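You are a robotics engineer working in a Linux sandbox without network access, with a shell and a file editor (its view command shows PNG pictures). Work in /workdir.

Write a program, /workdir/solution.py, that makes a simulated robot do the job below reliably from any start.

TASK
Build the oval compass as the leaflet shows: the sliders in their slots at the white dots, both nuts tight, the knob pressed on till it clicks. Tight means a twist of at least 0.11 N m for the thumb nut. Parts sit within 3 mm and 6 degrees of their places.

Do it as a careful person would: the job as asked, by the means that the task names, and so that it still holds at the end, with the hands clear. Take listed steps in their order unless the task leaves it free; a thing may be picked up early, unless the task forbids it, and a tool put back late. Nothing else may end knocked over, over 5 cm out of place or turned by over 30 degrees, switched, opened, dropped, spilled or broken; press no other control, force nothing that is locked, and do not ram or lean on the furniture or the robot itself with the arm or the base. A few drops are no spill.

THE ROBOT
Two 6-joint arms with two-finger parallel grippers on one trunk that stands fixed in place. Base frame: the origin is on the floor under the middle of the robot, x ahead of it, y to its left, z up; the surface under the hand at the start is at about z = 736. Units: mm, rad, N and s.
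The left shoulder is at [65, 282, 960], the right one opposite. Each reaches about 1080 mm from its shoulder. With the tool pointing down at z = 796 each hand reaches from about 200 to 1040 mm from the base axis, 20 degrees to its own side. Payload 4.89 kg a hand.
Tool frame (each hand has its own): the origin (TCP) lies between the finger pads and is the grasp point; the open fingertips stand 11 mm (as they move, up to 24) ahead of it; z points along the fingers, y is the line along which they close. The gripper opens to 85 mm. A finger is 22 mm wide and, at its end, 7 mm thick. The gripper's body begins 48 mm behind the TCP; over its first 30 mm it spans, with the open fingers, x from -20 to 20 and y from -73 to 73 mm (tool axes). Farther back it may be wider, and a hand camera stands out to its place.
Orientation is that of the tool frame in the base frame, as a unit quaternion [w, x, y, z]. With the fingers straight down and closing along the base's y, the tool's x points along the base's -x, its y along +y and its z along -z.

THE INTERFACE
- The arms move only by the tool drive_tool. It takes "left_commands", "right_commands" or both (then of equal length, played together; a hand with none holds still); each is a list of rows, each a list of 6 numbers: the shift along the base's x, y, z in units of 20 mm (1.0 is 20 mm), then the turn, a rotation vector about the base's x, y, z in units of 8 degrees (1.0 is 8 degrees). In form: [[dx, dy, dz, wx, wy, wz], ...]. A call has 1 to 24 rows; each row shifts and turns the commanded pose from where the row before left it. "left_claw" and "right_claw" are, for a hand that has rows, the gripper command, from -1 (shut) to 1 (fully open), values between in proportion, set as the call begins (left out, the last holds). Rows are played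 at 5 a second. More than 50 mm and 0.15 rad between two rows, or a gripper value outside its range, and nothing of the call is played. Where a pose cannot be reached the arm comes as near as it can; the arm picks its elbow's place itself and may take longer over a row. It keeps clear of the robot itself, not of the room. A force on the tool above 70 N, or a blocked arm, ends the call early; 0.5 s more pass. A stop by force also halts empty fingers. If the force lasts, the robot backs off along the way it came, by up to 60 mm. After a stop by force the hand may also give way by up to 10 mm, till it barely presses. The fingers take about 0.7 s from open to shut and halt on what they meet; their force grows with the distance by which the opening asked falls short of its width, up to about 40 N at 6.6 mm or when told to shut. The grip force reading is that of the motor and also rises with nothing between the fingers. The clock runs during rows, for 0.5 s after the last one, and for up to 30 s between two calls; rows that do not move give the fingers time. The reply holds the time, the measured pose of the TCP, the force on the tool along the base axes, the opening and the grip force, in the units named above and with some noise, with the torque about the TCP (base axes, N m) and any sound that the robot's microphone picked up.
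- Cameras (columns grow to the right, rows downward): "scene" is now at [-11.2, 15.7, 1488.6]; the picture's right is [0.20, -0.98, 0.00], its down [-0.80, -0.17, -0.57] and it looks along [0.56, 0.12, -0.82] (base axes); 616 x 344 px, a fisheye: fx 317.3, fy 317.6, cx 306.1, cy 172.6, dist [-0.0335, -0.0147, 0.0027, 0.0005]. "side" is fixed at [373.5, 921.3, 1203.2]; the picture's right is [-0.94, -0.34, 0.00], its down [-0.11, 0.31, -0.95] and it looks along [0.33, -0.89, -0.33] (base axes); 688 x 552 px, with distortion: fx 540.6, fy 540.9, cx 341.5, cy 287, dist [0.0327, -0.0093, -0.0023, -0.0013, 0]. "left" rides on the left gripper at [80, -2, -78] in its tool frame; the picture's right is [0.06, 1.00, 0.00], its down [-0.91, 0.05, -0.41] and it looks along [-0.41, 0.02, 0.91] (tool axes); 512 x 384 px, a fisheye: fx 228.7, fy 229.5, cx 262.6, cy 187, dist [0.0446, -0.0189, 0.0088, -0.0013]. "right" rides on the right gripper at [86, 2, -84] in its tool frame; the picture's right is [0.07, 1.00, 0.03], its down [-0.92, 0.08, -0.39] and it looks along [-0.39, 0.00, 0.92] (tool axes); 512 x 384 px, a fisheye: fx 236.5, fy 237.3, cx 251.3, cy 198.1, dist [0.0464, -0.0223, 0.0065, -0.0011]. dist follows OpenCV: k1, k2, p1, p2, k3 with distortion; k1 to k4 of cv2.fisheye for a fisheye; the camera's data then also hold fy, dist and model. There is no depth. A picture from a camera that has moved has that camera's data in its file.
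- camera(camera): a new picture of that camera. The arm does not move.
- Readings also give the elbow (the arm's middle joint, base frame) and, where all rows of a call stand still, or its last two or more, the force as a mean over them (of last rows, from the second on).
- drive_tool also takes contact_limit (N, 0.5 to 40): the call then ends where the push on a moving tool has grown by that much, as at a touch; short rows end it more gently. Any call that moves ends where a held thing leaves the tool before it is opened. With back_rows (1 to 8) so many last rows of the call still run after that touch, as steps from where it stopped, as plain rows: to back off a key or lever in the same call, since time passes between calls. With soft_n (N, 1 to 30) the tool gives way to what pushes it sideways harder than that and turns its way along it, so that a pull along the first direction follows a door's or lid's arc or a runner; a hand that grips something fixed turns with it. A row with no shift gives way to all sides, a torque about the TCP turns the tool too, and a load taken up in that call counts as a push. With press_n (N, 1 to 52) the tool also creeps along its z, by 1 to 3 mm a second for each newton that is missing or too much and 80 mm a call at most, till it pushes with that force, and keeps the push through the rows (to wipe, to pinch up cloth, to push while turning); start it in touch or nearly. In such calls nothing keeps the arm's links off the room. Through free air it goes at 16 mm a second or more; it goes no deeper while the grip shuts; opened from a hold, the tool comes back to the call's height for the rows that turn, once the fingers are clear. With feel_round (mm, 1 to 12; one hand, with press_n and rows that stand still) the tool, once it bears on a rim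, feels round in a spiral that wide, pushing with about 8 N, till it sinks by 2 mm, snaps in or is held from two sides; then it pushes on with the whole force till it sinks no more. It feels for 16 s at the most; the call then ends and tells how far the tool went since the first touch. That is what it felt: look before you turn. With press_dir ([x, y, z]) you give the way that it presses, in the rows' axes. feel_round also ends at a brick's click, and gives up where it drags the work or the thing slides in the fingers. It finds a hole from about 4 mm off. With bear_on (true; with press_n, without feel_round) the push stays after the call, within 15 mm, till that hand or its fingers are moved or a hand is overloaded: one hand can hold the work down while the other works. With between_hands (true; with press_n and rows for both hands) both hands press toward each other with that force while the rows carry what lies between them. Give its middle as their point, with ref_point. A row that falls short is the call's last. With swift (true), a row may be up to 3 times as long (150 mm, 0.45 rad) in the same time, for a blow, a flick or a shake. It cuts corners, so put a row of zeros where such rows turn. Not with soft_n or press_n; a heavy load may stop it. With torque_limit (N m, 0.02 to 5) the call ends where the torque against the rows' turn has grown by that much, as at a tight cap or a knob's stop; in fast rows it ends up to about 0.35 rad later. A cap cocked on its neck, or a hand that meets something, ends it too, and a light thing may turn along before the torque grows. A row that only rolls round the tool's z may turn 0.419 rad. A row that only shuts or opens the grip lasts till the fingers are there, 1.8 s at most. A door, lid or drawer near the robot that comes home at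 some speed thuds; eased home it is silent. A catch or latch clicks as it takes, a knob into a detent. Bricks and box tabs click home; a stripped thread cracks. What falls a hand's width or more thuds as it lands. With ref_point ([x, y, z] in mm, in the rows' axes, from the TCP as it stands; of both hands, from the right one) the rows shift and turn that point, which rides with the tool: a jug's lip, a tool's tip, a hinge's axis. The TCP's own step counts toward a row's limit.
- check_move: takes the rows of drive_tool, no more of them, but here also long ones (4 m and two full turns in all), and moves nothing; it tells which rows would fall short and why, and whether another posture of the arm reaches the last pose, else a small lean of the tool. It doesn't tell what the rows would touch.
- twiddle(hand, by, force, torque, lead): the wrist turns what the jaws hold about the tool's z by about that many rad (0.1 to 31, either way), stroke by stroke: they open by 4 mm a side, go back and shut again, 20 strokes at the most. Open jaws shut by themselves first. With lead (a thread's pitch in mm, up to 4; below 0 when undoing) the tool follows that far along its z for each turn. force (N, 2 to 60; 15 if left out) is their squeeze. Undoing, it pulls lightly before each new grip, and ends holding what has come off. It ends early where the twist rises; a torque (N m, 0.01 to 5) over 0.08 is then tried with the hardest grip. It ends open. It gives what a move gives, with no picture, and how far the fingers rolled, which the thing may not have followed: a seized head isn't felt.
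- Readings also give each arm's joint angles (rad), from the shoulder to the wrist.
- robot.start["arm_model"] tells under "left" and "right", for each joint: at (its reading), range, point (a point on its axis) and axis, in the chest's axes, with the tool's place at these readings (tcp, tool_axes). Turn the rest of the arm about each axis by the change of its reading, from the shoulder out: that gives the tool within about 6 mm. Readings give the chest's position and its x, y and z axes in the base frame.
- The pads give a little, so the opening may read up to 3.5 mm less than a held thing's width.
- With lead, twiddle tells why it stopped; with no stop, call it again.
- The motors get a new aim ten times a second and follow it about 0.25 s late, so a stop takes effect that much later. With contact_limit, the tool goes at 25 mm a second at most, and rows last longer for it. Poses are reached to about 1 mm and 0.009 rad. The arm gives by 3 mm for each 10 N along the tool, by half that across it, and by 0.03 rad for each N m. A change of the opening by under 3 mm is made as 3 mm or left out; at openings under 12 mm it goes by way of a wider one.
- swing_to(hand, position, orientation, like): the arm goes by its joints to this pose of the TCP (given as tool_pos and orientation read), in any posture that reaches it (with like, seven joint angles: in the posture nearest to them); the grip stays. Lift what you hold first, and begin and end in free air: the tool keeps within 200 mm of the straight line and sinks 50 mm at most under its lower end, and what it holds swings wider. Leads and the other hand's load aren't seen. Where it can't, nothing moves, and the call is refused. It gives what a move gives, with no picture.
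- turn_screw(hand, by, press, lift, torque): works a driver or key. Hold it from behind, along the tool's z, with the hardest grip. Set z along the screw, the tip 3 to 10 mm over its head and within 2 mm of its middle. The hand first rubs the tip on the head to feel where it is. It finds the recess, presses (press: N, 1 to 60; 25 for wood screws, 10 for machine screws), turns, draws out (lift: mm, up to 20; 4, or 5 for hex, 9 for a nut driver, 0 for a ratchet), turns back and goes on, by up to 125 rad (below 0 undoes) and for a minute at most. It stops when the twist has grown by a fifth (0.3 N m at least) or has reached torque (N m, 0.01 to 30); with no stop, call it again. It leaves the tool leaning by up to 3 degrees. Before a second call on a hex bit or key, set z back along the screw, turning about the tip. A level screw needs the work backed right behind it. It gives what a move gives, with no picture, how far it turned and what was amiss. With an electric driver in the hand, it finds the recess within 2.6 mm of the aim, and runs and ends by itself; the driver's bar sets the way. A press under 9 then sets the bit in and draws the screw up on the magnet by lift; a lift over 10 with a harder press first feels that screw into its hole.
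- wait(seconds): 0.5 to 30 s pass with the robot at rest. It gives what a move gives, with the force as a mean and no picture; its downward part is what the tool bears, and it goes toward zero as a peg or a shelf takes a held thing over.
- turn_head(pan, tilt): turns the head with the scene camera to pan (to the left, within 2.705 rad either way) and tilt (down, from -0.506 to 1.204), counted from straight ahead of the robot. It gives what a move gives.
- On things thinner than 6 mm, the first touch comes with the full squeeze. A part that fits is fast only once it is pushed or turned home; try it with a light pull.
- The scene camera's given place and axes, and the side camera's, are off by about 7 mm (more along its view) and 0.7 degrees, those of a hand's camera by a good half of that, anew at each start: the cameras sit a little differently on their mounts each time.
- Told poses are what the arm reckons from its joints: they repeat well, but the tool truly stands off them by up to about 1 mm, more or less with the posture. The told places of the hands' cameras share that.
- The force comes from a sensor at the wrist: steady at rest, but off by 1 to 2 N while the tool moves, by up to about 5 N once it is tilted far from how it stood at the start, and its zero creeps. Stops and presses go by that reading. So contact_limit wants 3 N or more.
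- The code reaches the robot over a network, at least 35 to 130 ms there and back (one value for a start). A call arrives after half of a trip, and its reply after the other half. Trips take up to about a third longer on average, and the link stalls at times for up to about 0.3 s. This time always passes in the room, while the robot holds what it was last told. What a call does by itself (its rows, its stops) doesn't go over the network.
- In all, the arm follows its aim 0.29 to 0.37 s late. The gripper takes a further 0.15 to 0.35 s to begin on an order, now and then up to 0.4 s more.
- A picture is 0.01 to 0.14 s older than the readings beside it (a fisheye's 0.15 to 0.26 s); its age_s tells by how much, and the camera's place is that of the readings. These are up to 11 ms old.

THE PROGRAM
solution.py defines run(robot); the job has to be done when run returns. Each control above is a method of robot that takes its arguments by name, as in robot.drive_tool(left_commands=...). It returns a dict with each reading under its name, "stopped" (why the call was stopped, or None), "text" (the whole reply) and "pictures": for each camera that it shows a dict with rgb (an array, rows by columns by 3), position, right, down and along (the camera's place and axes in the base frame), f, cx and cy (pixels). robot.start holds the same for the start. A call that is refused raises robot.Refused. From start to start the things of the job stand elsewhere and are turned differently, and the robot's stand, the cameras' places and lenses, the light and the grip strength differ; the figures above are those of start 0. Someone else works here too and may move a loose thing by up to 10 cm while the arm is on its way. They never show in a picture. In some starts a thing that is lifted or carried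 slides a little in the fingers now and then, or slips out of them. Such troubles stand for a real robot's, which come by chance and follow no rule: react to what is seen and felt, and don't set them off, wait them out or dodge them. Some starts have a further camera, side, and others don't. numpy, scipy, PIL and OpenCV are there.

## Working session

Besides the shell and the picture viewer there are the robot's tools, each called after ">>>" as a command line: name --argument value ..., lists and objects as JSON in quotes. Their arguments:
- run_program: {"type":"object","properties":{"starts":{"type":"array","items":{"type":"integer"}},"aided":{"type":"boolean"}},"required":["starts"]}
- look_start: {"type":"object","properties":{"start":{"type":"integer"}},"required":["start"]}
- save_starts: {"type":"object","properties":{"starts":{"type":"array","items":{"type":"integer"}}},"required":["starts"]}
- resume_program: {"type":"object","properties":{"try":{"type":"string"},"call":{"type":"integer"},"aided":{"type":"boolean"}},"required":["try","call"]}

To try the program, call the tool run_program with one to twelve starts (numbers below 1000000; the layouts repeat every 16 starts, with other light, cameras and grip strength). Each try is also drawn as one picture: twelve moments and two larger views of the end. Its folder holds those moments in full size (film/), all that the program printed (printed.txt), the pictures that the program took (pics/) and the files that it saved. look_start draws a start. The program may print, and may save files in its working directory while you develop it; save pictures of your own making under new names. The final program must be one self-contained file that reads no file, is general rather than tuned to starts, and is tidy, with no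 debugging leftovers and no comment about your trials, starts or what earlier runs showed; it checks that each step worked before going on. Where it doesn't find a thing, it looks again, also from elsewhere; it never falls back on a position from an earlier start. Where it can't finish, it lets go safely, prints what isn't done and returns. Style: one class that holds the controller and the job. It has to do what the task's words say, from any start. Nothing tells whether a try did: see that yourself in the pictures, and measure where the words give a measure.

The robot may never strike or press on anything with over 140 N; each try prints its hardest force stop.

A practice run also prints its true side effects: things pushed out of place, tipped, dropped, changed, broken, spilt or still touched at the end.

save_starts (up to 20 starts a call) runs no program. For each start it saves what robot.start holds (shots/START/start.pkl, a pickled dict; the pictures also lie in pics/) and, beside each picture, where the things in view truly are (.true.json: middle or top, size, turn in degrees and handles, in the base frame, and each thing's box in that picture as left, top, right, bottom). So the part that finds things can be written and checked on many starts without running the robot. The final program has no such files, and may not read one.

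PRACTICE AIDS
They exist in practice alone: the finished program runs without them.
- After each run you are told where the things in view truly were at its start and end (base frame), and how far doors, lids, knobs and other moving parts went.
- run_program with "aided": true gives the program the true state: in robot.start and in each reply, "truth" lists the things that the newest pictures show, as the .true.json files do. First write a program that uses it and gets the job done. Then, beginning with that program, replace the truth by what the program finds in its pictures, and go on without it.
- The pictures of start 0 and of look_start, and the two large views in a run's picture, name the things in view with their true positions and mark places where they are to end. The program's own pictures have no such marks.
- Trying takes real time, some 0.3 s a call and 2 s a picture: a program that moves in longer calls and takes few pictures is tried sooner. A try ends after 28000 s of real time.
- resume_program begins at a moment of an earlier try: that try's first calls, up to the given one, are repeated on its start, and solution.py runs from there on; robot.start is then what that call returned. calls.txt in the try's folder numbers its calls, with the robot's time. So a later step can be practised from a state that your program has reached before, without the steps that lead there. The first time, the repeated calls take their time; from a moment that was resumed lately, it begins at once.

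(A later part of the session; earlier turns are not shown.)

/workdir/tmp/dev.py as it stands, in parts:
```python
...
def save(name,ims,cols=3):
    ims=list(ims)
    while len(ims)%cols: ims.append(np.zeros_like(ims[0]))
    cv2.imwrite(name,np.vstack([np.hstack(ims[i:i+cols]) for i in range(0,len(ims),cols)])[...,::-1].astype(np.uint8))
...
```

View /workdir/runs/076_start440/film.png

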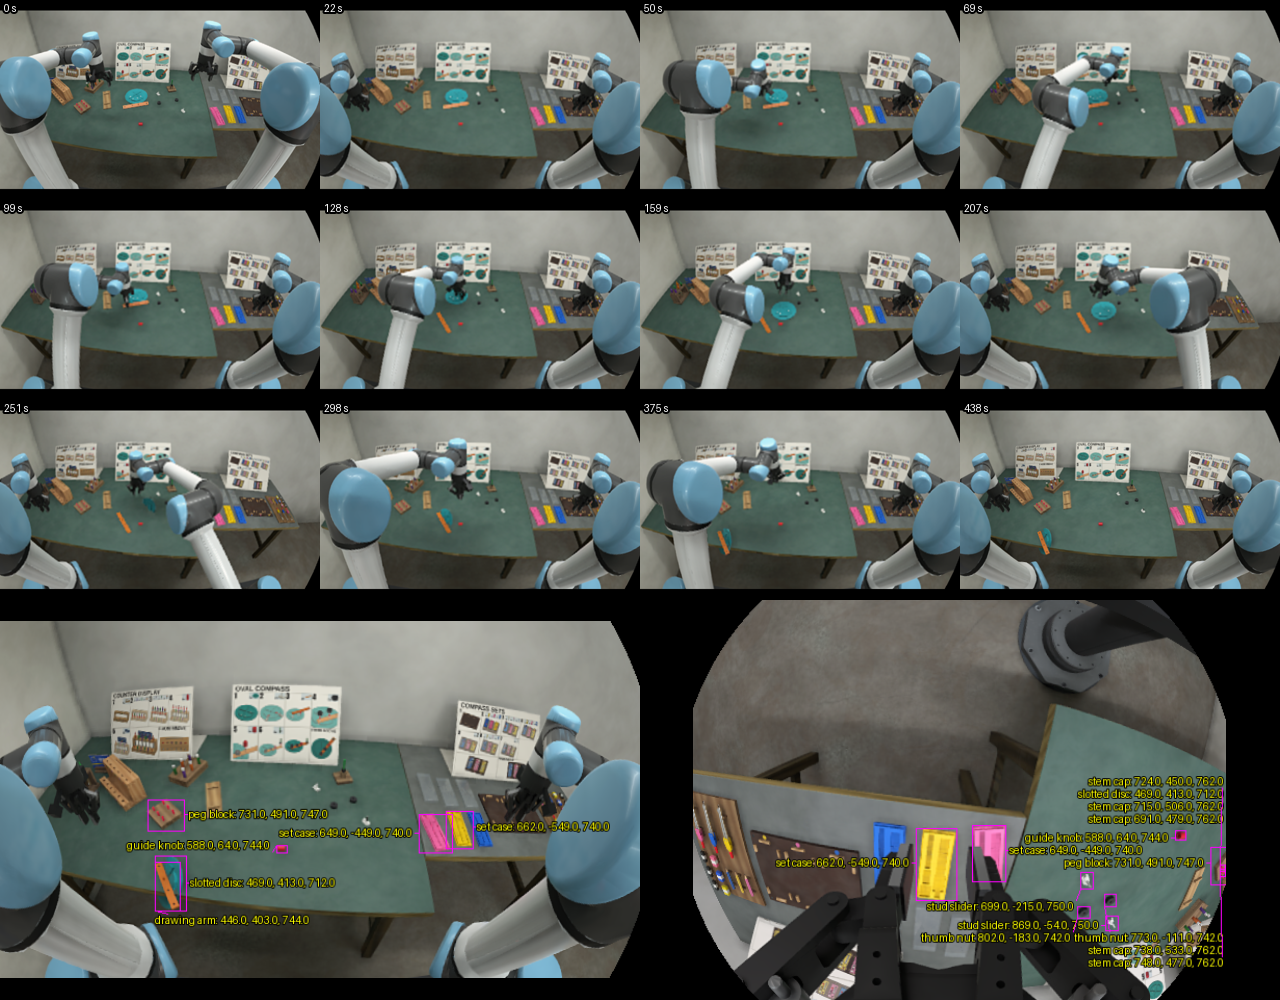

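```bash
cd /workdir && ls runs/076_start440/film; python - <<'E'
from PIL import Image, ImageDraw
import glob,os
names=['049_left','051_left','065_left','080_left','083_left','085_left','087_left','090_left','092_left','094_left','097_left','099_left','101_left','107_right','110_right','112_right','114_right','116_right','119_right','121_right','123_right','125_right','128_right','130_right']
W,H=384,288
im=Image.new('RGB',(W*4,H*6))
for i,n in enumerate(names):
    p=Image.open(f'runs/076_start440/pics/{n}.png').convert('RGB').resize((W,H))
    ImageDraw.Draw(p).text((4,4),n,fill='yellow')
    im.paste(p,(W*(i%4),H*(i//4)))
im.save('tmp/m440.png')
E
grep -n "def move_disc" -A95 src/d_job.py
```

```text
00_0s.png
01_22s.png
02_50s.png
03_69s.png
04_99s.png
05_128s.png
06_159s.png
07_207s.png
08_251s.png
09_298s.png
10_375s.png
11_438s.png
877:    def move_disc(self):
878-        """Slides the disc over the table to the work place and turns it there, as far as one grip
879-        can take it. It is not lifted: the fingertips have little hold on it, and it must not fall."""
880-        expected = carry(self.disc.pose, DOTS)
881-        grip = self.find(self.disc)
882-        if length(carry(self.disc.pose, DOTS) - expected).max() > 8:
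883-            return
884-        start, shares = self.disc.pose, np.linspace(0, 1, 13)[1:]
885-        shove, yaw = (self.work_place - start)[:3, 3], heading((inv(start) @ self.work_place)[:3, 0])
886-        poses = ([shift(share * shove) @ start for share in shares]
887-                 + [shift(shove) @ start @ turn(Z, share * yaw) for share in shares if abs(yaw) > 5])
888-        self.grasp(self.disc, grip)
889-        self.held, self.grip = self.disc, grip
890-        tools = (pose @ grip.tool for pose in poses)
891-        tools = itertools.takewhile(lambda tool: in_reach(self.hand, tool, 0), tools)
892-        self.move(*tools, step=5, contact_limit=12)
893-        self.let_go(grip.gap - grip.width)
894-        self.chart(self.inspect(np.eye(4)))
895-
896-    def fit_slider(self, index):
897-        slider, seat = self.sliders[index], SLIDER_SEATS[index]
898-        run_in = SLOT_ENTRY - length(seat[:2, 3])
899-        if not slider.seated:
900-            self.install(slider, lambda: self.on(self.disc, seat @ shift(run_in, 0, 0)),
901-                         shift(10, -10, DISC_TOP), DISC_TOP - SLOT_FLOOR)
902-            self.held, slider.seated = None, True
903-            self.drive([STILL] * 2, gap=STUD_WIDTH + 14)
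904-            self.close_on(slider, STUD_WIDTH)
905-            self.probe(shift(-run_in * self.scale * self.on(self.disc, seat)[:3, 0]) @ self.pose(), 3.0)
906-            self.let_go()
907-        for tries in range(4):
908-            views = (self.check(seat @ shift(x, 0, 0)) for x in (-12, 15))
909-            if (not any(self.see_slider(view, slider, seat) for view in views)
910-                    or self.astray(slider, seat) > (run_in - 5) * self.scale and tries > 0):
911-                slider.seated = False
912-                raise RuntimeError("the slider is not in its slot")
913-            if self.astray(slider, seat) < 0.8 + 0.2 * tries:
914-                return
915-            self.nudge(slider, self.on(self.disc, seat), shift(0, 0, 12) @ turn(Z, 90), STUD_WIDTH)
916-        raise RuntimeError("the slider does not stay at its dots")
917-
918-    def fit_arm(self):
919-        def seat():
920-            near, far = (self.on(slider, shift(0, 0, NECK_TOP))[:3, 3] for slider in self.sliders)
921-            return (shift((near + far) / 2) @ turn(Z, heading(far - near))
922-                    @ shift(-np.mean(STUD_HOLES) * self.scale, 0, 0))
923-
924-        if not self.arm.seated:
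925-            if self.retrying:
926-                self.set_aside(self.arm)
927-                self.fit_slider(0)
928-                self.fit_slider(1)
929-            self.install(self.arm, seat, shift(10, -15, DISC_TOP), STUD_TOP - NECK_TOP)
930-            self.arm.seated = True
931-            self.let_go()
932-        self.true_up()
933-
934-    def true_up(self):
935-        """Checks that the sliders stand at their dots, and swings the arm till they do. The pencil,
936-        once it is in, shows their error enlarged."""
937-        marks = [*zip(self.sliders, SLIDER_SEATS), (self.pencil, ARM_SEAT @ shift(PENCIL_HOLE, 0, 0))]
938-        for tries in range(5):
939-            self.check(ARM_SEAT @ shift(-10, 0, ARM_TOP))
940-            if all(self.astray(part, seat) < 1.6 + 0.25 * tries for part, seat in marks if part.seated):
941-                return
942-            height, width = (15, KNOB_WIDTH) if self.knob.seated else (9, STUD_WIDTH)
943-            riders = [(part, inv(self.arm.pose) @ part.pose) for part in self.parts[4:] if part.seated]
944-            self.nudge(self.arm, self.on(self.disc, ARM_SEAT), shift(PIN, 0, height), width)
945-            for part, mount in riders:
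946-                part.pose = self.arm.pose @ mount
947-        raise RuntimeError("the sliders do not stay at their dots")
948-
949-    def fit_nut(self, index):
950-        nut, place = self.nuts[index], shift(STUD_HOLES[index], 0, ARM_TOP + THREAD_LENGTH)
951-        if not nut.seated:
952-            self.install(nut, lambda: self.on(self.arm, place), ARM_SEAT @ place,
953-                         STUD_TOP - NECK_TOP - ARM_TOP - THREAD_LENGTH)
954-            self.held, nut.seated, nut.turns = None, True, 0.0
955-            self.count_turns(nut, 0.0)
956-        elif not nut.fast:
957-            self.confirm(nut, place)
958-            self.travel(raised(self.round_nut(nut, 0.0), 22), NUT_WIDTH * self.scale + 10)
959-            if self.probe(self.round_nut(nut, 0.0)) > 3:
960-                raise RuntimeError("the fingers met something on their way to the nut")
961-        if not nut.fast:
962-            self.run_down(nut)
963-            self.let_go(8)
964-        self.true_up()
965-
966-    def count_turns(self, nut, angle):
967-        """Follows the nut along its thread as it is turned by this angle."""
968-        nut.turns += angle / (2 * np.pi)
969-        left = np.clip(THREAD_LENGTH - nut.turns * THREAD_PITCH, 0, THREAD_LENGTH)
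970-        nut.pose = shift(nut.pose[:2, 3], (ARM_SEAT[2, 3] + ARM_TOP + left) * self.scale)
971-
972-    def round_nut(self, nut, roll):
```

View /workdir/tmp/m440.png

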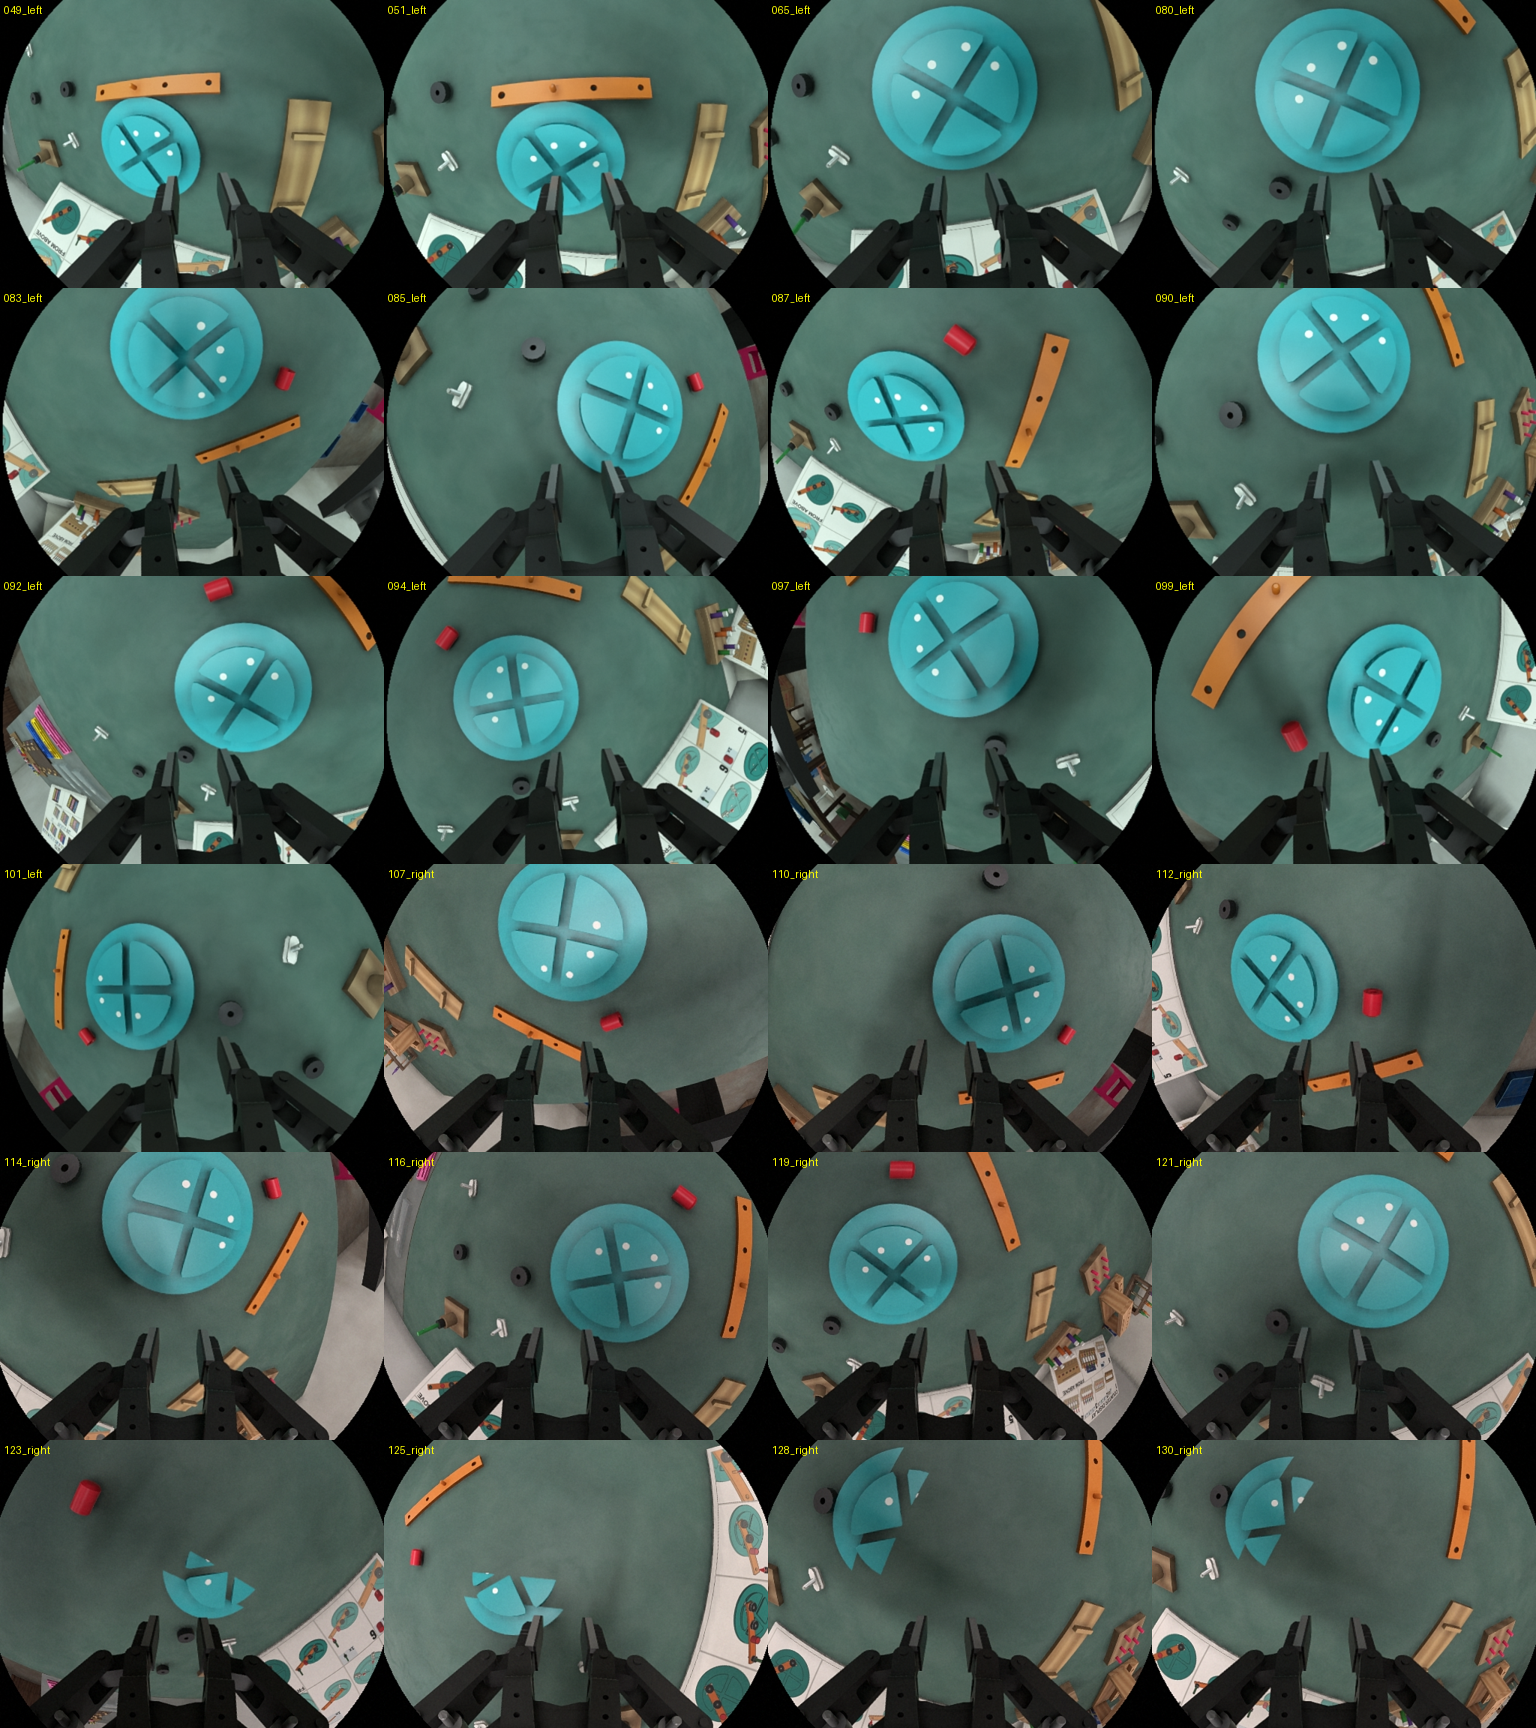

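```bash
cd /workdir && for n in 119_right 121_right 123_right 125_right 128_right; do echo $n; cat runs/076_start440/pics/$n.json; echo; done; cat tmp/t406.py; sed -n 1,330p src/d_job.py
```

```text
119_right
{"position": [617.7, 59.8, 935.7], "right": [-0.0604, 0.9487, 0.3104], "down": [0.8378, -0.1209, 0.5324], "along": [0.5426, 0.2922, -0.7875], "f": 230.9, "cx": 253.7, "cy": 193.1, "fy": 231.7, "dist": [0.0555, -0.0281, 0.0093, -0.0011], "model": "fisheye", "age_s": 0.237}
121_right
{"position": [745.0, 30.7, 909.4], "right": [0.4413, 0.8973, 0.01], "down": [0.877, -0.4336, 0.207], "along": [0.1901, -0.0825, -0.9783], "f": 230.9, "cx": 253.7, "cy": 193.1, "fy": 231.7, "dist": [0.0555, -0.0281, 0.0093, -0.0011], "model": "fisheye", "age_s": 0.229}
123_right
{"position": [624.2, 110.7, 882.7], "right": [0.7926, 0.5823, 0.1807], "down": [0.3558, -0.6824, 0.6386], "along": [0.4952, -0.4419, -0.7481], "f": 230.9, "cx": 253.7, "cy": 193.1, "fy": 231.7, "dist": [0.0555, -0.0281, 0.0093, -0.0011], "model": "fisheye", "age_s": 0.231}
125_right
{"position": [841.1, 52.7, 934.6], "right": [0.995, 0.0968, -0.0239], "down": [0.0977, -0.9945, 0.0391], "along": [-0.02, -0.0412, -0.9989], "f": 230.9, "cx": 253.7, "cy": 193.1, "fy": 231.7, "dist": [0.0555, -0.0281, 0.0093, -0.0011], "model": "fisheye", "age_s": 0.233}
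128_right
{"position": [728.6, 55.5, 898.2], "right": [-0.5048, 0.8619, 0.0487], "down": [0.7867, 0.4361, 0.437], "along": [0.3555, 0.2589, -0.8981], "f": 230.9, "cx": 253.7, "cy": 193.1, "fy": 231.7, "dist": [0.0555, -0.0281, 0.0093, -0.0011], "model": "fisheye", "age_s": 0.229}
exec(open('/workdir/tmp/off.py').read())
def pic(run,name):
    d=json.load(open(f'/workdir/runs/{run}/pics/{name}.json')); d['rgb']=cv2.imread(f'/workdir/runs/{run}/pics/{name}.png')[...,::-1]; return d
def rebuild(run,start):
    st=pickle.load(open(f'/workdir/shots/{start}/start.pkl','rb'))
    b=CompassBuilder(SimpleNamespace(start=st))
    cam={h:inv(b.told_pose(h))@read_picture(st['pictures'][h]).told for h in HANDS}
    def view(name,gap=30):
        h=name.split('_')[1]; p=pic(run,name); T=read_picture(p).told@inv(cam[h])
        b.hand=h; b.state=dict(st); b.state[h+'_tool_pos']=T[:3,3]; b.state[h+'_orientation']=np.roll(Rotation.from_matrix(T[:3,:3]).as_quat(),1); b.state[h+'_finger_gap']=gap
        b.robot=SimpleNamespace(camera=lambda camera:{'pictures':{camera:p}})
        return b.snap()
    return b,view
def names(run): return sorted(os.path.basename(f)[:-4] for f in glob.glob(f'/workdir/runs/{run}/pics/*.png') if not os.path.basename(f).startswith('000'))

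# ---------------------------------------------------------------- the robot at work

STILL = [0.0] * 6
LEANS = (0, 180, *np.outer((12, 22, 30, 38, 46, 52, 60, 68, 90, 115, 127, 138, 150), (1, -1)).flat)
PUSH_LEANS = (0, 15, 30, 42)
SPOTS = np.array([shift(x, y, 0) for x in range(430, 781, 25) for y in range(-300, 301, 25)])
MID_TABLE = np.array([620.0, 0.0, 0.0])
LIFT, PENCIL_LIFT = 12, 62  # the pencil must leave its holder even if it slides in the fingers
TIGHT_TWIST = 0.19  # N m: the 0.11 that the task asks for, and a margin
STROKE = 5.6  # rad
TRIES = 12


class CompassBuilder:
    """Works with one hand at a time. Heights count from the table top, as that hand reckons it.
    A step that finds something amiss raises RuntimeError and is then tried anew."""

    def __init__(self, robot):
        self.robot, self.state, self.hand = robot, robot.start, HANDS[0]
        self.table = dict.fromkeys(HANDS, TABLE_GUESS)
        self.mount = dict.fromkeys(HANDS, np.eye(4))
        self.eye = {hand: carry(inv(self.told_pose(hand)), robot.start["pictures"][hand]["position"])
                    for hand in HANDS}
        self.table_tint, self.calibrated = {}, set()
        self.scale, self.surveys, self.look_alikes = 1.0, 0, []
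        self.heights = np.zeros(CELLS.shape[:2], np.float32)
        self.parts = [
            SimpleNamespace(kind=kind, pose=None, seated=False, fast=False, misses=[], doubts=0)
            for kind in ("disc", "slider", "slider", "arm", "nut", "nut", "knob", "pencil")]
        self.disc, self.arm, self.knob, self.pencil = (self.parts[i] for i in (0, 3, 6, 7))
        self.sliders, self.nuts = self.parts[1:3], self.parts[4:6]
        self.held = self.grip = self.work_place = None
        self.clicked = self.retrying = False
        self.chance = np.random.default_rng(0)

    # ------------------------------------------------------------ moving

    def told_pose(self, hand):
        pose = shift(self.state[f"{hand}_tool_pos"])
        pose[:3, :3] = Rotation.from_quat(np.roll(self.state[f"{hand}_orientation"], -1)).as_matrix()
        return pose

    def pose(self):
        return raised(self.told_pose(self.hand), -self.table[self.hand])

    def reading(self, name):
        return self.state[f"{self.hand}_{name}"]

    def upright(self, place, roll=0.0):
        """The tool's pose at this place with the fingers straight down and this roll of the wrist."""
        x, _, _, _ = wrist_axes(self.hand, place, -Z)
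        return shift(place) @ turn(Z, heading(-x) - np.degrees(roll)) @ DOWN

    def leaning(self, place, degrees):
        """A frame at this place that leans towards the hand's shoulder."""
        towards = unit((LEFT_SHOULDER * (1, SIDE[self.hand], 1) - place) * (X + Y))
        return shift(place) @ turn(np.cross(Z, towards), degrees)

    def drive(self, rows, gap=None, **limits):
        """Plays the rows; returns why they were stopped, if they were."""
        if gap is not None:
            limits[f"{self.hand}_claw"] = float(np.clip(gap / 42.5 - 1, -1, 1))
        for start in range(0, len(rows), 24):
            commands = {f"{self.hand}_commands": np.array(rows[start:start + 24], float).tolist()}
            self.state = self.robot.drive_tool(**commands, **limits)
            self.clicked |= any(sound in str(self.state.get("heard")) for sound in ("snap", "click"))
            if self.held:
                self.held.pose = self.pose() @ inv(self.grip.tool)
                if ("left the tool" in (self.state["stopped"] or "")
                        or self.reading("finger_gap") < 0.5 * self.grip.width):
                    lost, self.held = self.held, None
                    lost.pose = level(raised(lost.pose, -lost.pose[2, 3]))
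                    raise RuntimeError(f"the {lost.kind} left the fingers")
            if self.state["stopped"]:
                return self.state["stopped"]
        return None

    def move(self, *poses, step=40.0, **settings):
        """Moves along these poses, with a halt at each sharp corner."""
        rows = []
        for start, end in zip((self.pose(),) + poses, poses):
            leg = rows_between(self.hand, start, end, step)
            if rows and angle_between(np.array(rows[-1][:3]), np.array(leg[0][:3])) > 50:
                rows.append(STILL)
            rows += leg
        stopped = self.drive(rows + [STILL] * 2, **settings)
        if stopped or poses and self.off_by(poses[-1]) > 15:
            raise RuntimeError(f"a move ended early: {stopped or 'out of reach'}")

    def off_by(self, pose):
        """How far the fingertips are from where this pose has them; a degree counts as 1.2 mm."""
        error = inv(pose @ shift(0, 0, 30)) @ self.pose() @ shift(0, 0, 30)
        return max(length(error[:3, 3]), 70 * Rotation.from_matrix(error[:3, :3]).magnitude())

    def align(self, pose):
        """Goes exactly to a near pose. The arm ignores small steps, so it gets there by a hop."""
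        for _ in range(3):
            if self.off_by(pose) > 0.45:
                self.move(raised(pose, 4) @ turn(Z, 1.6), pose)
        if self.off_by(pose) > 2:
            raise RuntimeError("the arm does not reach its aim")

    def probe(self, pose, step=2.0):
        """Goes slowly towards a pose till the hand touches something; returns the way left."""
        self.drive(rows_between(self.hand, self.pose(), pose, step) + [STILL], contact_limit=4)
        return length(pose[:3, 3] - self.pose()[:3, 3])

    def rise(self, height, step=12.0):
        self.move(raised(self.pose(), height), step=step)

    def unload(self):
        """Takes a downward push off the work."""
        self.drive([[0, 0, max(self.reading("ft_force")[2], 0) / STIFFNESS / 20, 0, 0, 0]])

    def span(self, gap=None):
        """Points that span the hand and what it holds, in the tool frame."""
        points = hand_points(self.reading("finger_gap") if gap is None else gap)
        if self.held:
            points = np.vstack([points, carry(inv(self.grip.tool), self.filling(self.held.kind))])
        return points

    def lift_needed(self, poses, gap):
        """By how much each of these poses must rise for the hand and its load to have room."""
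        depths = depths_in(self.obstacles(self.held), 10, poses, self.span(gap)).max(1)
        return depths + (28 if self.held is self.pencil else 10 if self.held else 20)

    def travel(self, pose, gap=None):
        """Goes to a pose from above, over what stands on the way. A load is kept near the table."""
        start, step = self.pose(), 15.0 if self.held else 35.0
        poses = way(self.hand, start, pose, 4 * len(rows_between(self.hand, start, pose, step)))
        if self.held:
            margin = 80 if self.held is self.arm else 25
            poses = detour(self.hand, self.obstacles(self.held), margin, poses)
        lifts = np.maximum(self.lift_needed(poses, gap), -np.inf if self.held else 0)
        lifts[[0, -1]] = np.maximum(lifts[[0, -1]], 0)
        levels = ndimage.maximum_filter1d(poses[:, 2, 3] + lifts, 11)[::4]
        stops, marks = poses[::4], np.arange(len(levels))
        stops[:, 2, 3] = np.max(levels - 0.8 * step * np.abs(marks - marks[:, None]), axis=1)
        stops[:, :3, 3] -= overreach(self.hand, stops)
        self.move(*stops, pose, gap=gap, step=1.35 * step)

    def park(self):
        rest = shift(460, 540 * SIDE[self.hand], 280) @ DOWN
        if self.off_by(rest) > 10:
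            self.travel(rest, gap=30)

    def use(self, hand):
        if hand != self.hand:
            self.park()
            self.hand = hand

    def hand_for(self, place):
        """The hand at work, if it reaches this place with ease; else the nearer one."""
        stays = reaches_down(self.hand, place) and SIDE[self.hand] * place[1] > -240
        return max(HANDS, key=lambda hand: (hand in self.calibrated, hand == self.hand and stays,
                                            SIDE[hand] * place[1]))

    # ------------------------------------------------------------ what is where

    def bodies(self, kind, pose=np.eye(4)):
        return [carry(pose, body * self.scale) for body in BODIES[kind]]

    def placed(self, parts):
        return [body for part in parts if part and part.pose is not None
                for body in self.bodies(part.kind, part.pose)]

    def built_in(self, kind):
        return self.placed([part for part in self.parts if part.seated and part.kind == kind])

    def filling(self, kind):
        """Points all over a part, in its own frame."""
        corners = [body[::1 + len(body) // 40] for body in self.bodies(kind)]
        return np.vstack([c.mean(0) + (c - c.mean(0)) * (share, share, 1) for c in corners
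                          for share in np.linspace(1, 0, 2 + int(np.ptp(c[:, 0]) / 30))])

    def middle(self, part):
        return carry(part.pose, middle_of(part.kind) * self.scale)

    def on(self, part, place):
        """A place given on a part of scale 1, as a level pose over the table."""
        return level(part.pose @ resized(place, self.scale))

    def grounded(self, part, pose):
        """The part's pose when it is turned like this and touches the table at the origin."""
        attitude = resized(pose, 0)
        return raised(attitude, max(-np.vstack(self.bodies(part.kind, attitude))[:, 2].min(), 0))

    def radius(self, place):
        """How far a place lies from the disc's axis, at scale 1."""
        return length((place - self.disc.pose[:3, 3])[:2]) / self.scale

    def ground(self, place):
        """The height of the disc under this place, or else of the table."""
        radius = self.radius(place)
        height = DISC_TOP if radius < PLATFORM_RADIUS else SLOT_FLOOR if radius < DISC_RADIUS else 0
        return height * self.scale

    def perched(self, part):
        """Whether a small loose part lies on the disc or against it."""
        return part.kind in PERCHES and self.radius(self.middle(part)) < DISC_RADIUS + 15

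    def obstacles(self, *left_out):
        return with_bodies(self.heights, self.placed(
            [part for part in self.parts if all(part is not other for other in left_out)]))

    def chart(self, *views):
        """Takes what the views show into the map of heights."""
        seen = heights_seen(views, self.placed(self.parts))
        below = ((length(CELLS[..., :2] - views[-1].pose[:2, 3]) < 120)
                 & (sample(grow(views[-1].clear, -6), project(views[-1], CELLS)) > 0.5))
        self.heights = np.minimum(seen, np.maximum(self.heights, LOOSE_HEIGHT * below))

    def shift_assembly(self, disc_pose):
        motion = disc_pose @ inv(self.disc.pose)
        for part in self.parts:
            if part.seated or part is self.disc:
                part.pose = motion @ part.pose

    # ------------------------------------------------------------ looking round

    def settle(self, view):
        """Gives the view its camera's true pose, as far as that is known by now."""
        view.pose = raised(view.told, -self.table[view.hand]) @ self.mount[view.hand]
        return view

    def snap(self):
        view = read_picture(self.robot.camera(camera=self.hand)["pictures"][self.hand])
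        view.hand = self.hand
        self.settle(view)
        pixels = np.dstack(np.mgrid[:view.rgb.shape[0], :view.rgb.shape[1]][::-1])
        gripper = [carry(self.pose(), body) for body in gripper_bodies(self.reading("finger_gap"))]
        view.clear = ((length(pixels - view.centre) < 1.08 * view.focal[0])
                      & ~grow(draw(view, gripper), 2 if self.hand in self.calibrated else 10))
        view.clear[[0, -1]] = view.clear[:, [0, -1]] = False
        if self.hand not in self.table_tint:
            beneath = length(at_height(view, pixels, 0) - (650, view.pose[1, 3], 0)) < 190
            self.table_tint[self.hand] = np.median(view.tint[view.clear & beneath], 0)
        sort_colours(view, self.table_tint[self.hand])
        return view

    def look_at(self, point, attitude, distance, ray=(-0.1, 0, 1)):
        """A view of a point along a ray (in tool axes), with the hand in about this attitude. It
        backs off, and leans towards its shoulder, as far as room and reach make it."""
        choices = [(lean, more) for lean in range(0, 50, 4) for more in range(0, 160, 15)]
        poses = np.array([self.leaning(point, lean) @ resized(attitude, 0)
                          @ shift(-self.eye[self.hand] - (distance + more) * unit(np.array(ray)))
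                          for lean, more in choices])
        gap = None if self.held else 30
        costs = np.dot(choices, (1, 0.25)) + 5 * np.maximum(self.lift_needed(poses, gap), 0)
        self.travel(poses[np.argmin(costs + 1e4 * ~in_reach(self.hand, poses, 0))], gap)
        return self.snap()

    def sweep(self):
        """Views of the whole table from both hands, from other places each time."""
        views = []
        for hand in sorted(HANDS, key=lambda other: other != self.hand):
            self.use(hand)
            for x, y, lean in ((570, 60, 0), (780, 70, 20), (780, 270, 20), (600, 270, 0)):
                dx, dy, yaw = self.chance.uniform(-40, 40, 3) * min(self.surveys, 1)
                place = shift(x + dx, (y + dy) * SIDE[hand], 230)
                self.travel(place @ turn(Z, yaw) @ turn(Y, -lean) @ DOWN, gap=5)
                views.append(self.snap())
        self.surveys += 1
        return views

    def survey(self):
        """Finds the disc and the loose parts anywhere on the table and maps what else is there."""
        views = self.sweep()
        disc = max(map(sight_disc, views), key=lambda found: found.score)
        if disc.score < 0.3:
            raise RuntimeError("the disc is not to be seen")
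        if not self.calibrated:
            self.scale = disc.scale
            self.disc.pose = self.work_place = shift(disc.place)
        self.shift_assembly(shift(disc.place - self.disc.pose[:3, 3]) @ self.disc.pose)
        disc_as_seen = self.placed([self.disc])
        if not self.calibrated:
            self.heights = heights_seen(views, disc_as_seen)
            self.calibrate(HANDS[int(disc.place[1] < 0)])
        views = [self.settle(view) for view in views]
        for kind in AREA:
            self.take_stock(views, kind)
        self.heights = heights_seen(views, disc_as_seen + self.placed(self.parts[1:]))

    def take_stock(self, views, kind):
        """Puts the loose parts of a kind where the views agree best on seeing one, the nearest to
        the disc first. One that is known to lie on the disc counts as seen, as it hardly shows."""
        loose = [part for part in self.parts if part.kind == kind and not part.seated]
        found = [sightings(view, kind, self.scale, self.built_in(kind)) for view in views]
        found.append([SimpleNamespace(score=1.0, pose=part.pose, place=self.middle(part))
                      for part in loose if part.pose is not None and self.perched(part)])
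        near, taken = 45 if kind == "arm" else 18, []

        def support(one):
            votes = [max([other.score ** 3 for other in seen if length(other.place - one.place) < near],
                         default=0) for seen in found]
            letdowns = [other == kind and length((one.place - place)[:2]) < 24
                        for other, place in self.look_alikes]
            return (one.score + sum(votes)) * 0.5 ** sum(letdowns)

        likely = [one for seen in found for one in seen if one.score > 0.4]
        for one in sorted(likely, key=support)[::-1]:
            if all(length((one.place - other.place)[:2]) > 24 for other in taken):
                taken.append(one)
        poses = sorted((one.pose for one in taken[:len(loose)]),
                       key=lambda pose: length((pose - self.disc.pose)[:2, 3]))
        for part, pose in itertools.zip_longest(loose, poses):
            part.pose = pose

    def calibrate(self, hand):
        """Learns on the disc's dots how this hand's camera sits, and the height of the table."""
        self.use(hand)
        centre, views = self.middle(self.disc), []
        for i in range(9):
            attitude = turn(carry(turn(Z, 137 * i), X), 20) @ self.upright(centre, 0.5 * i - 2)
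            ray = (0.22 * np.cos(2.1 * i) - 0.15, 0.4 * np.sin(2.1 * i), 1)
            with suppress(RuntimeError):
                views.append(self.look_at(centre, attitude, 180 + 20 * (i % 3), ray))
                found = sight_disc(views[-1])
                centre = found.place if found.score > 0.3 else centre
        if len(views) < 5:
            raise RuntimeError(f"the {hand} hand cannot get round the disc")
        self.shift_assembly(shift((centre - self.disc.pose[:3, 3]) * (X + Y)) @ self.disc.pose)
        mount, dots, agreement = fit_mount(views)
        if len(dots) == 0 or agreement < 0.7:
            raise RuntimeError("the views of the disc's dots do not agree")
        if len(dots) == len(DOTS):
            self.scale = np.sqrt(dots.var(0).sum() / DOTS.var(0).sum())
        self.mount[hand] = mount
```

>>> save_starts --starts '[440]'

```text
shots/440: start.pkl, pics/000_scene.true.json, pics/000_right.true.json, pics/000_left.true.json, pics/000_side.true.json
```

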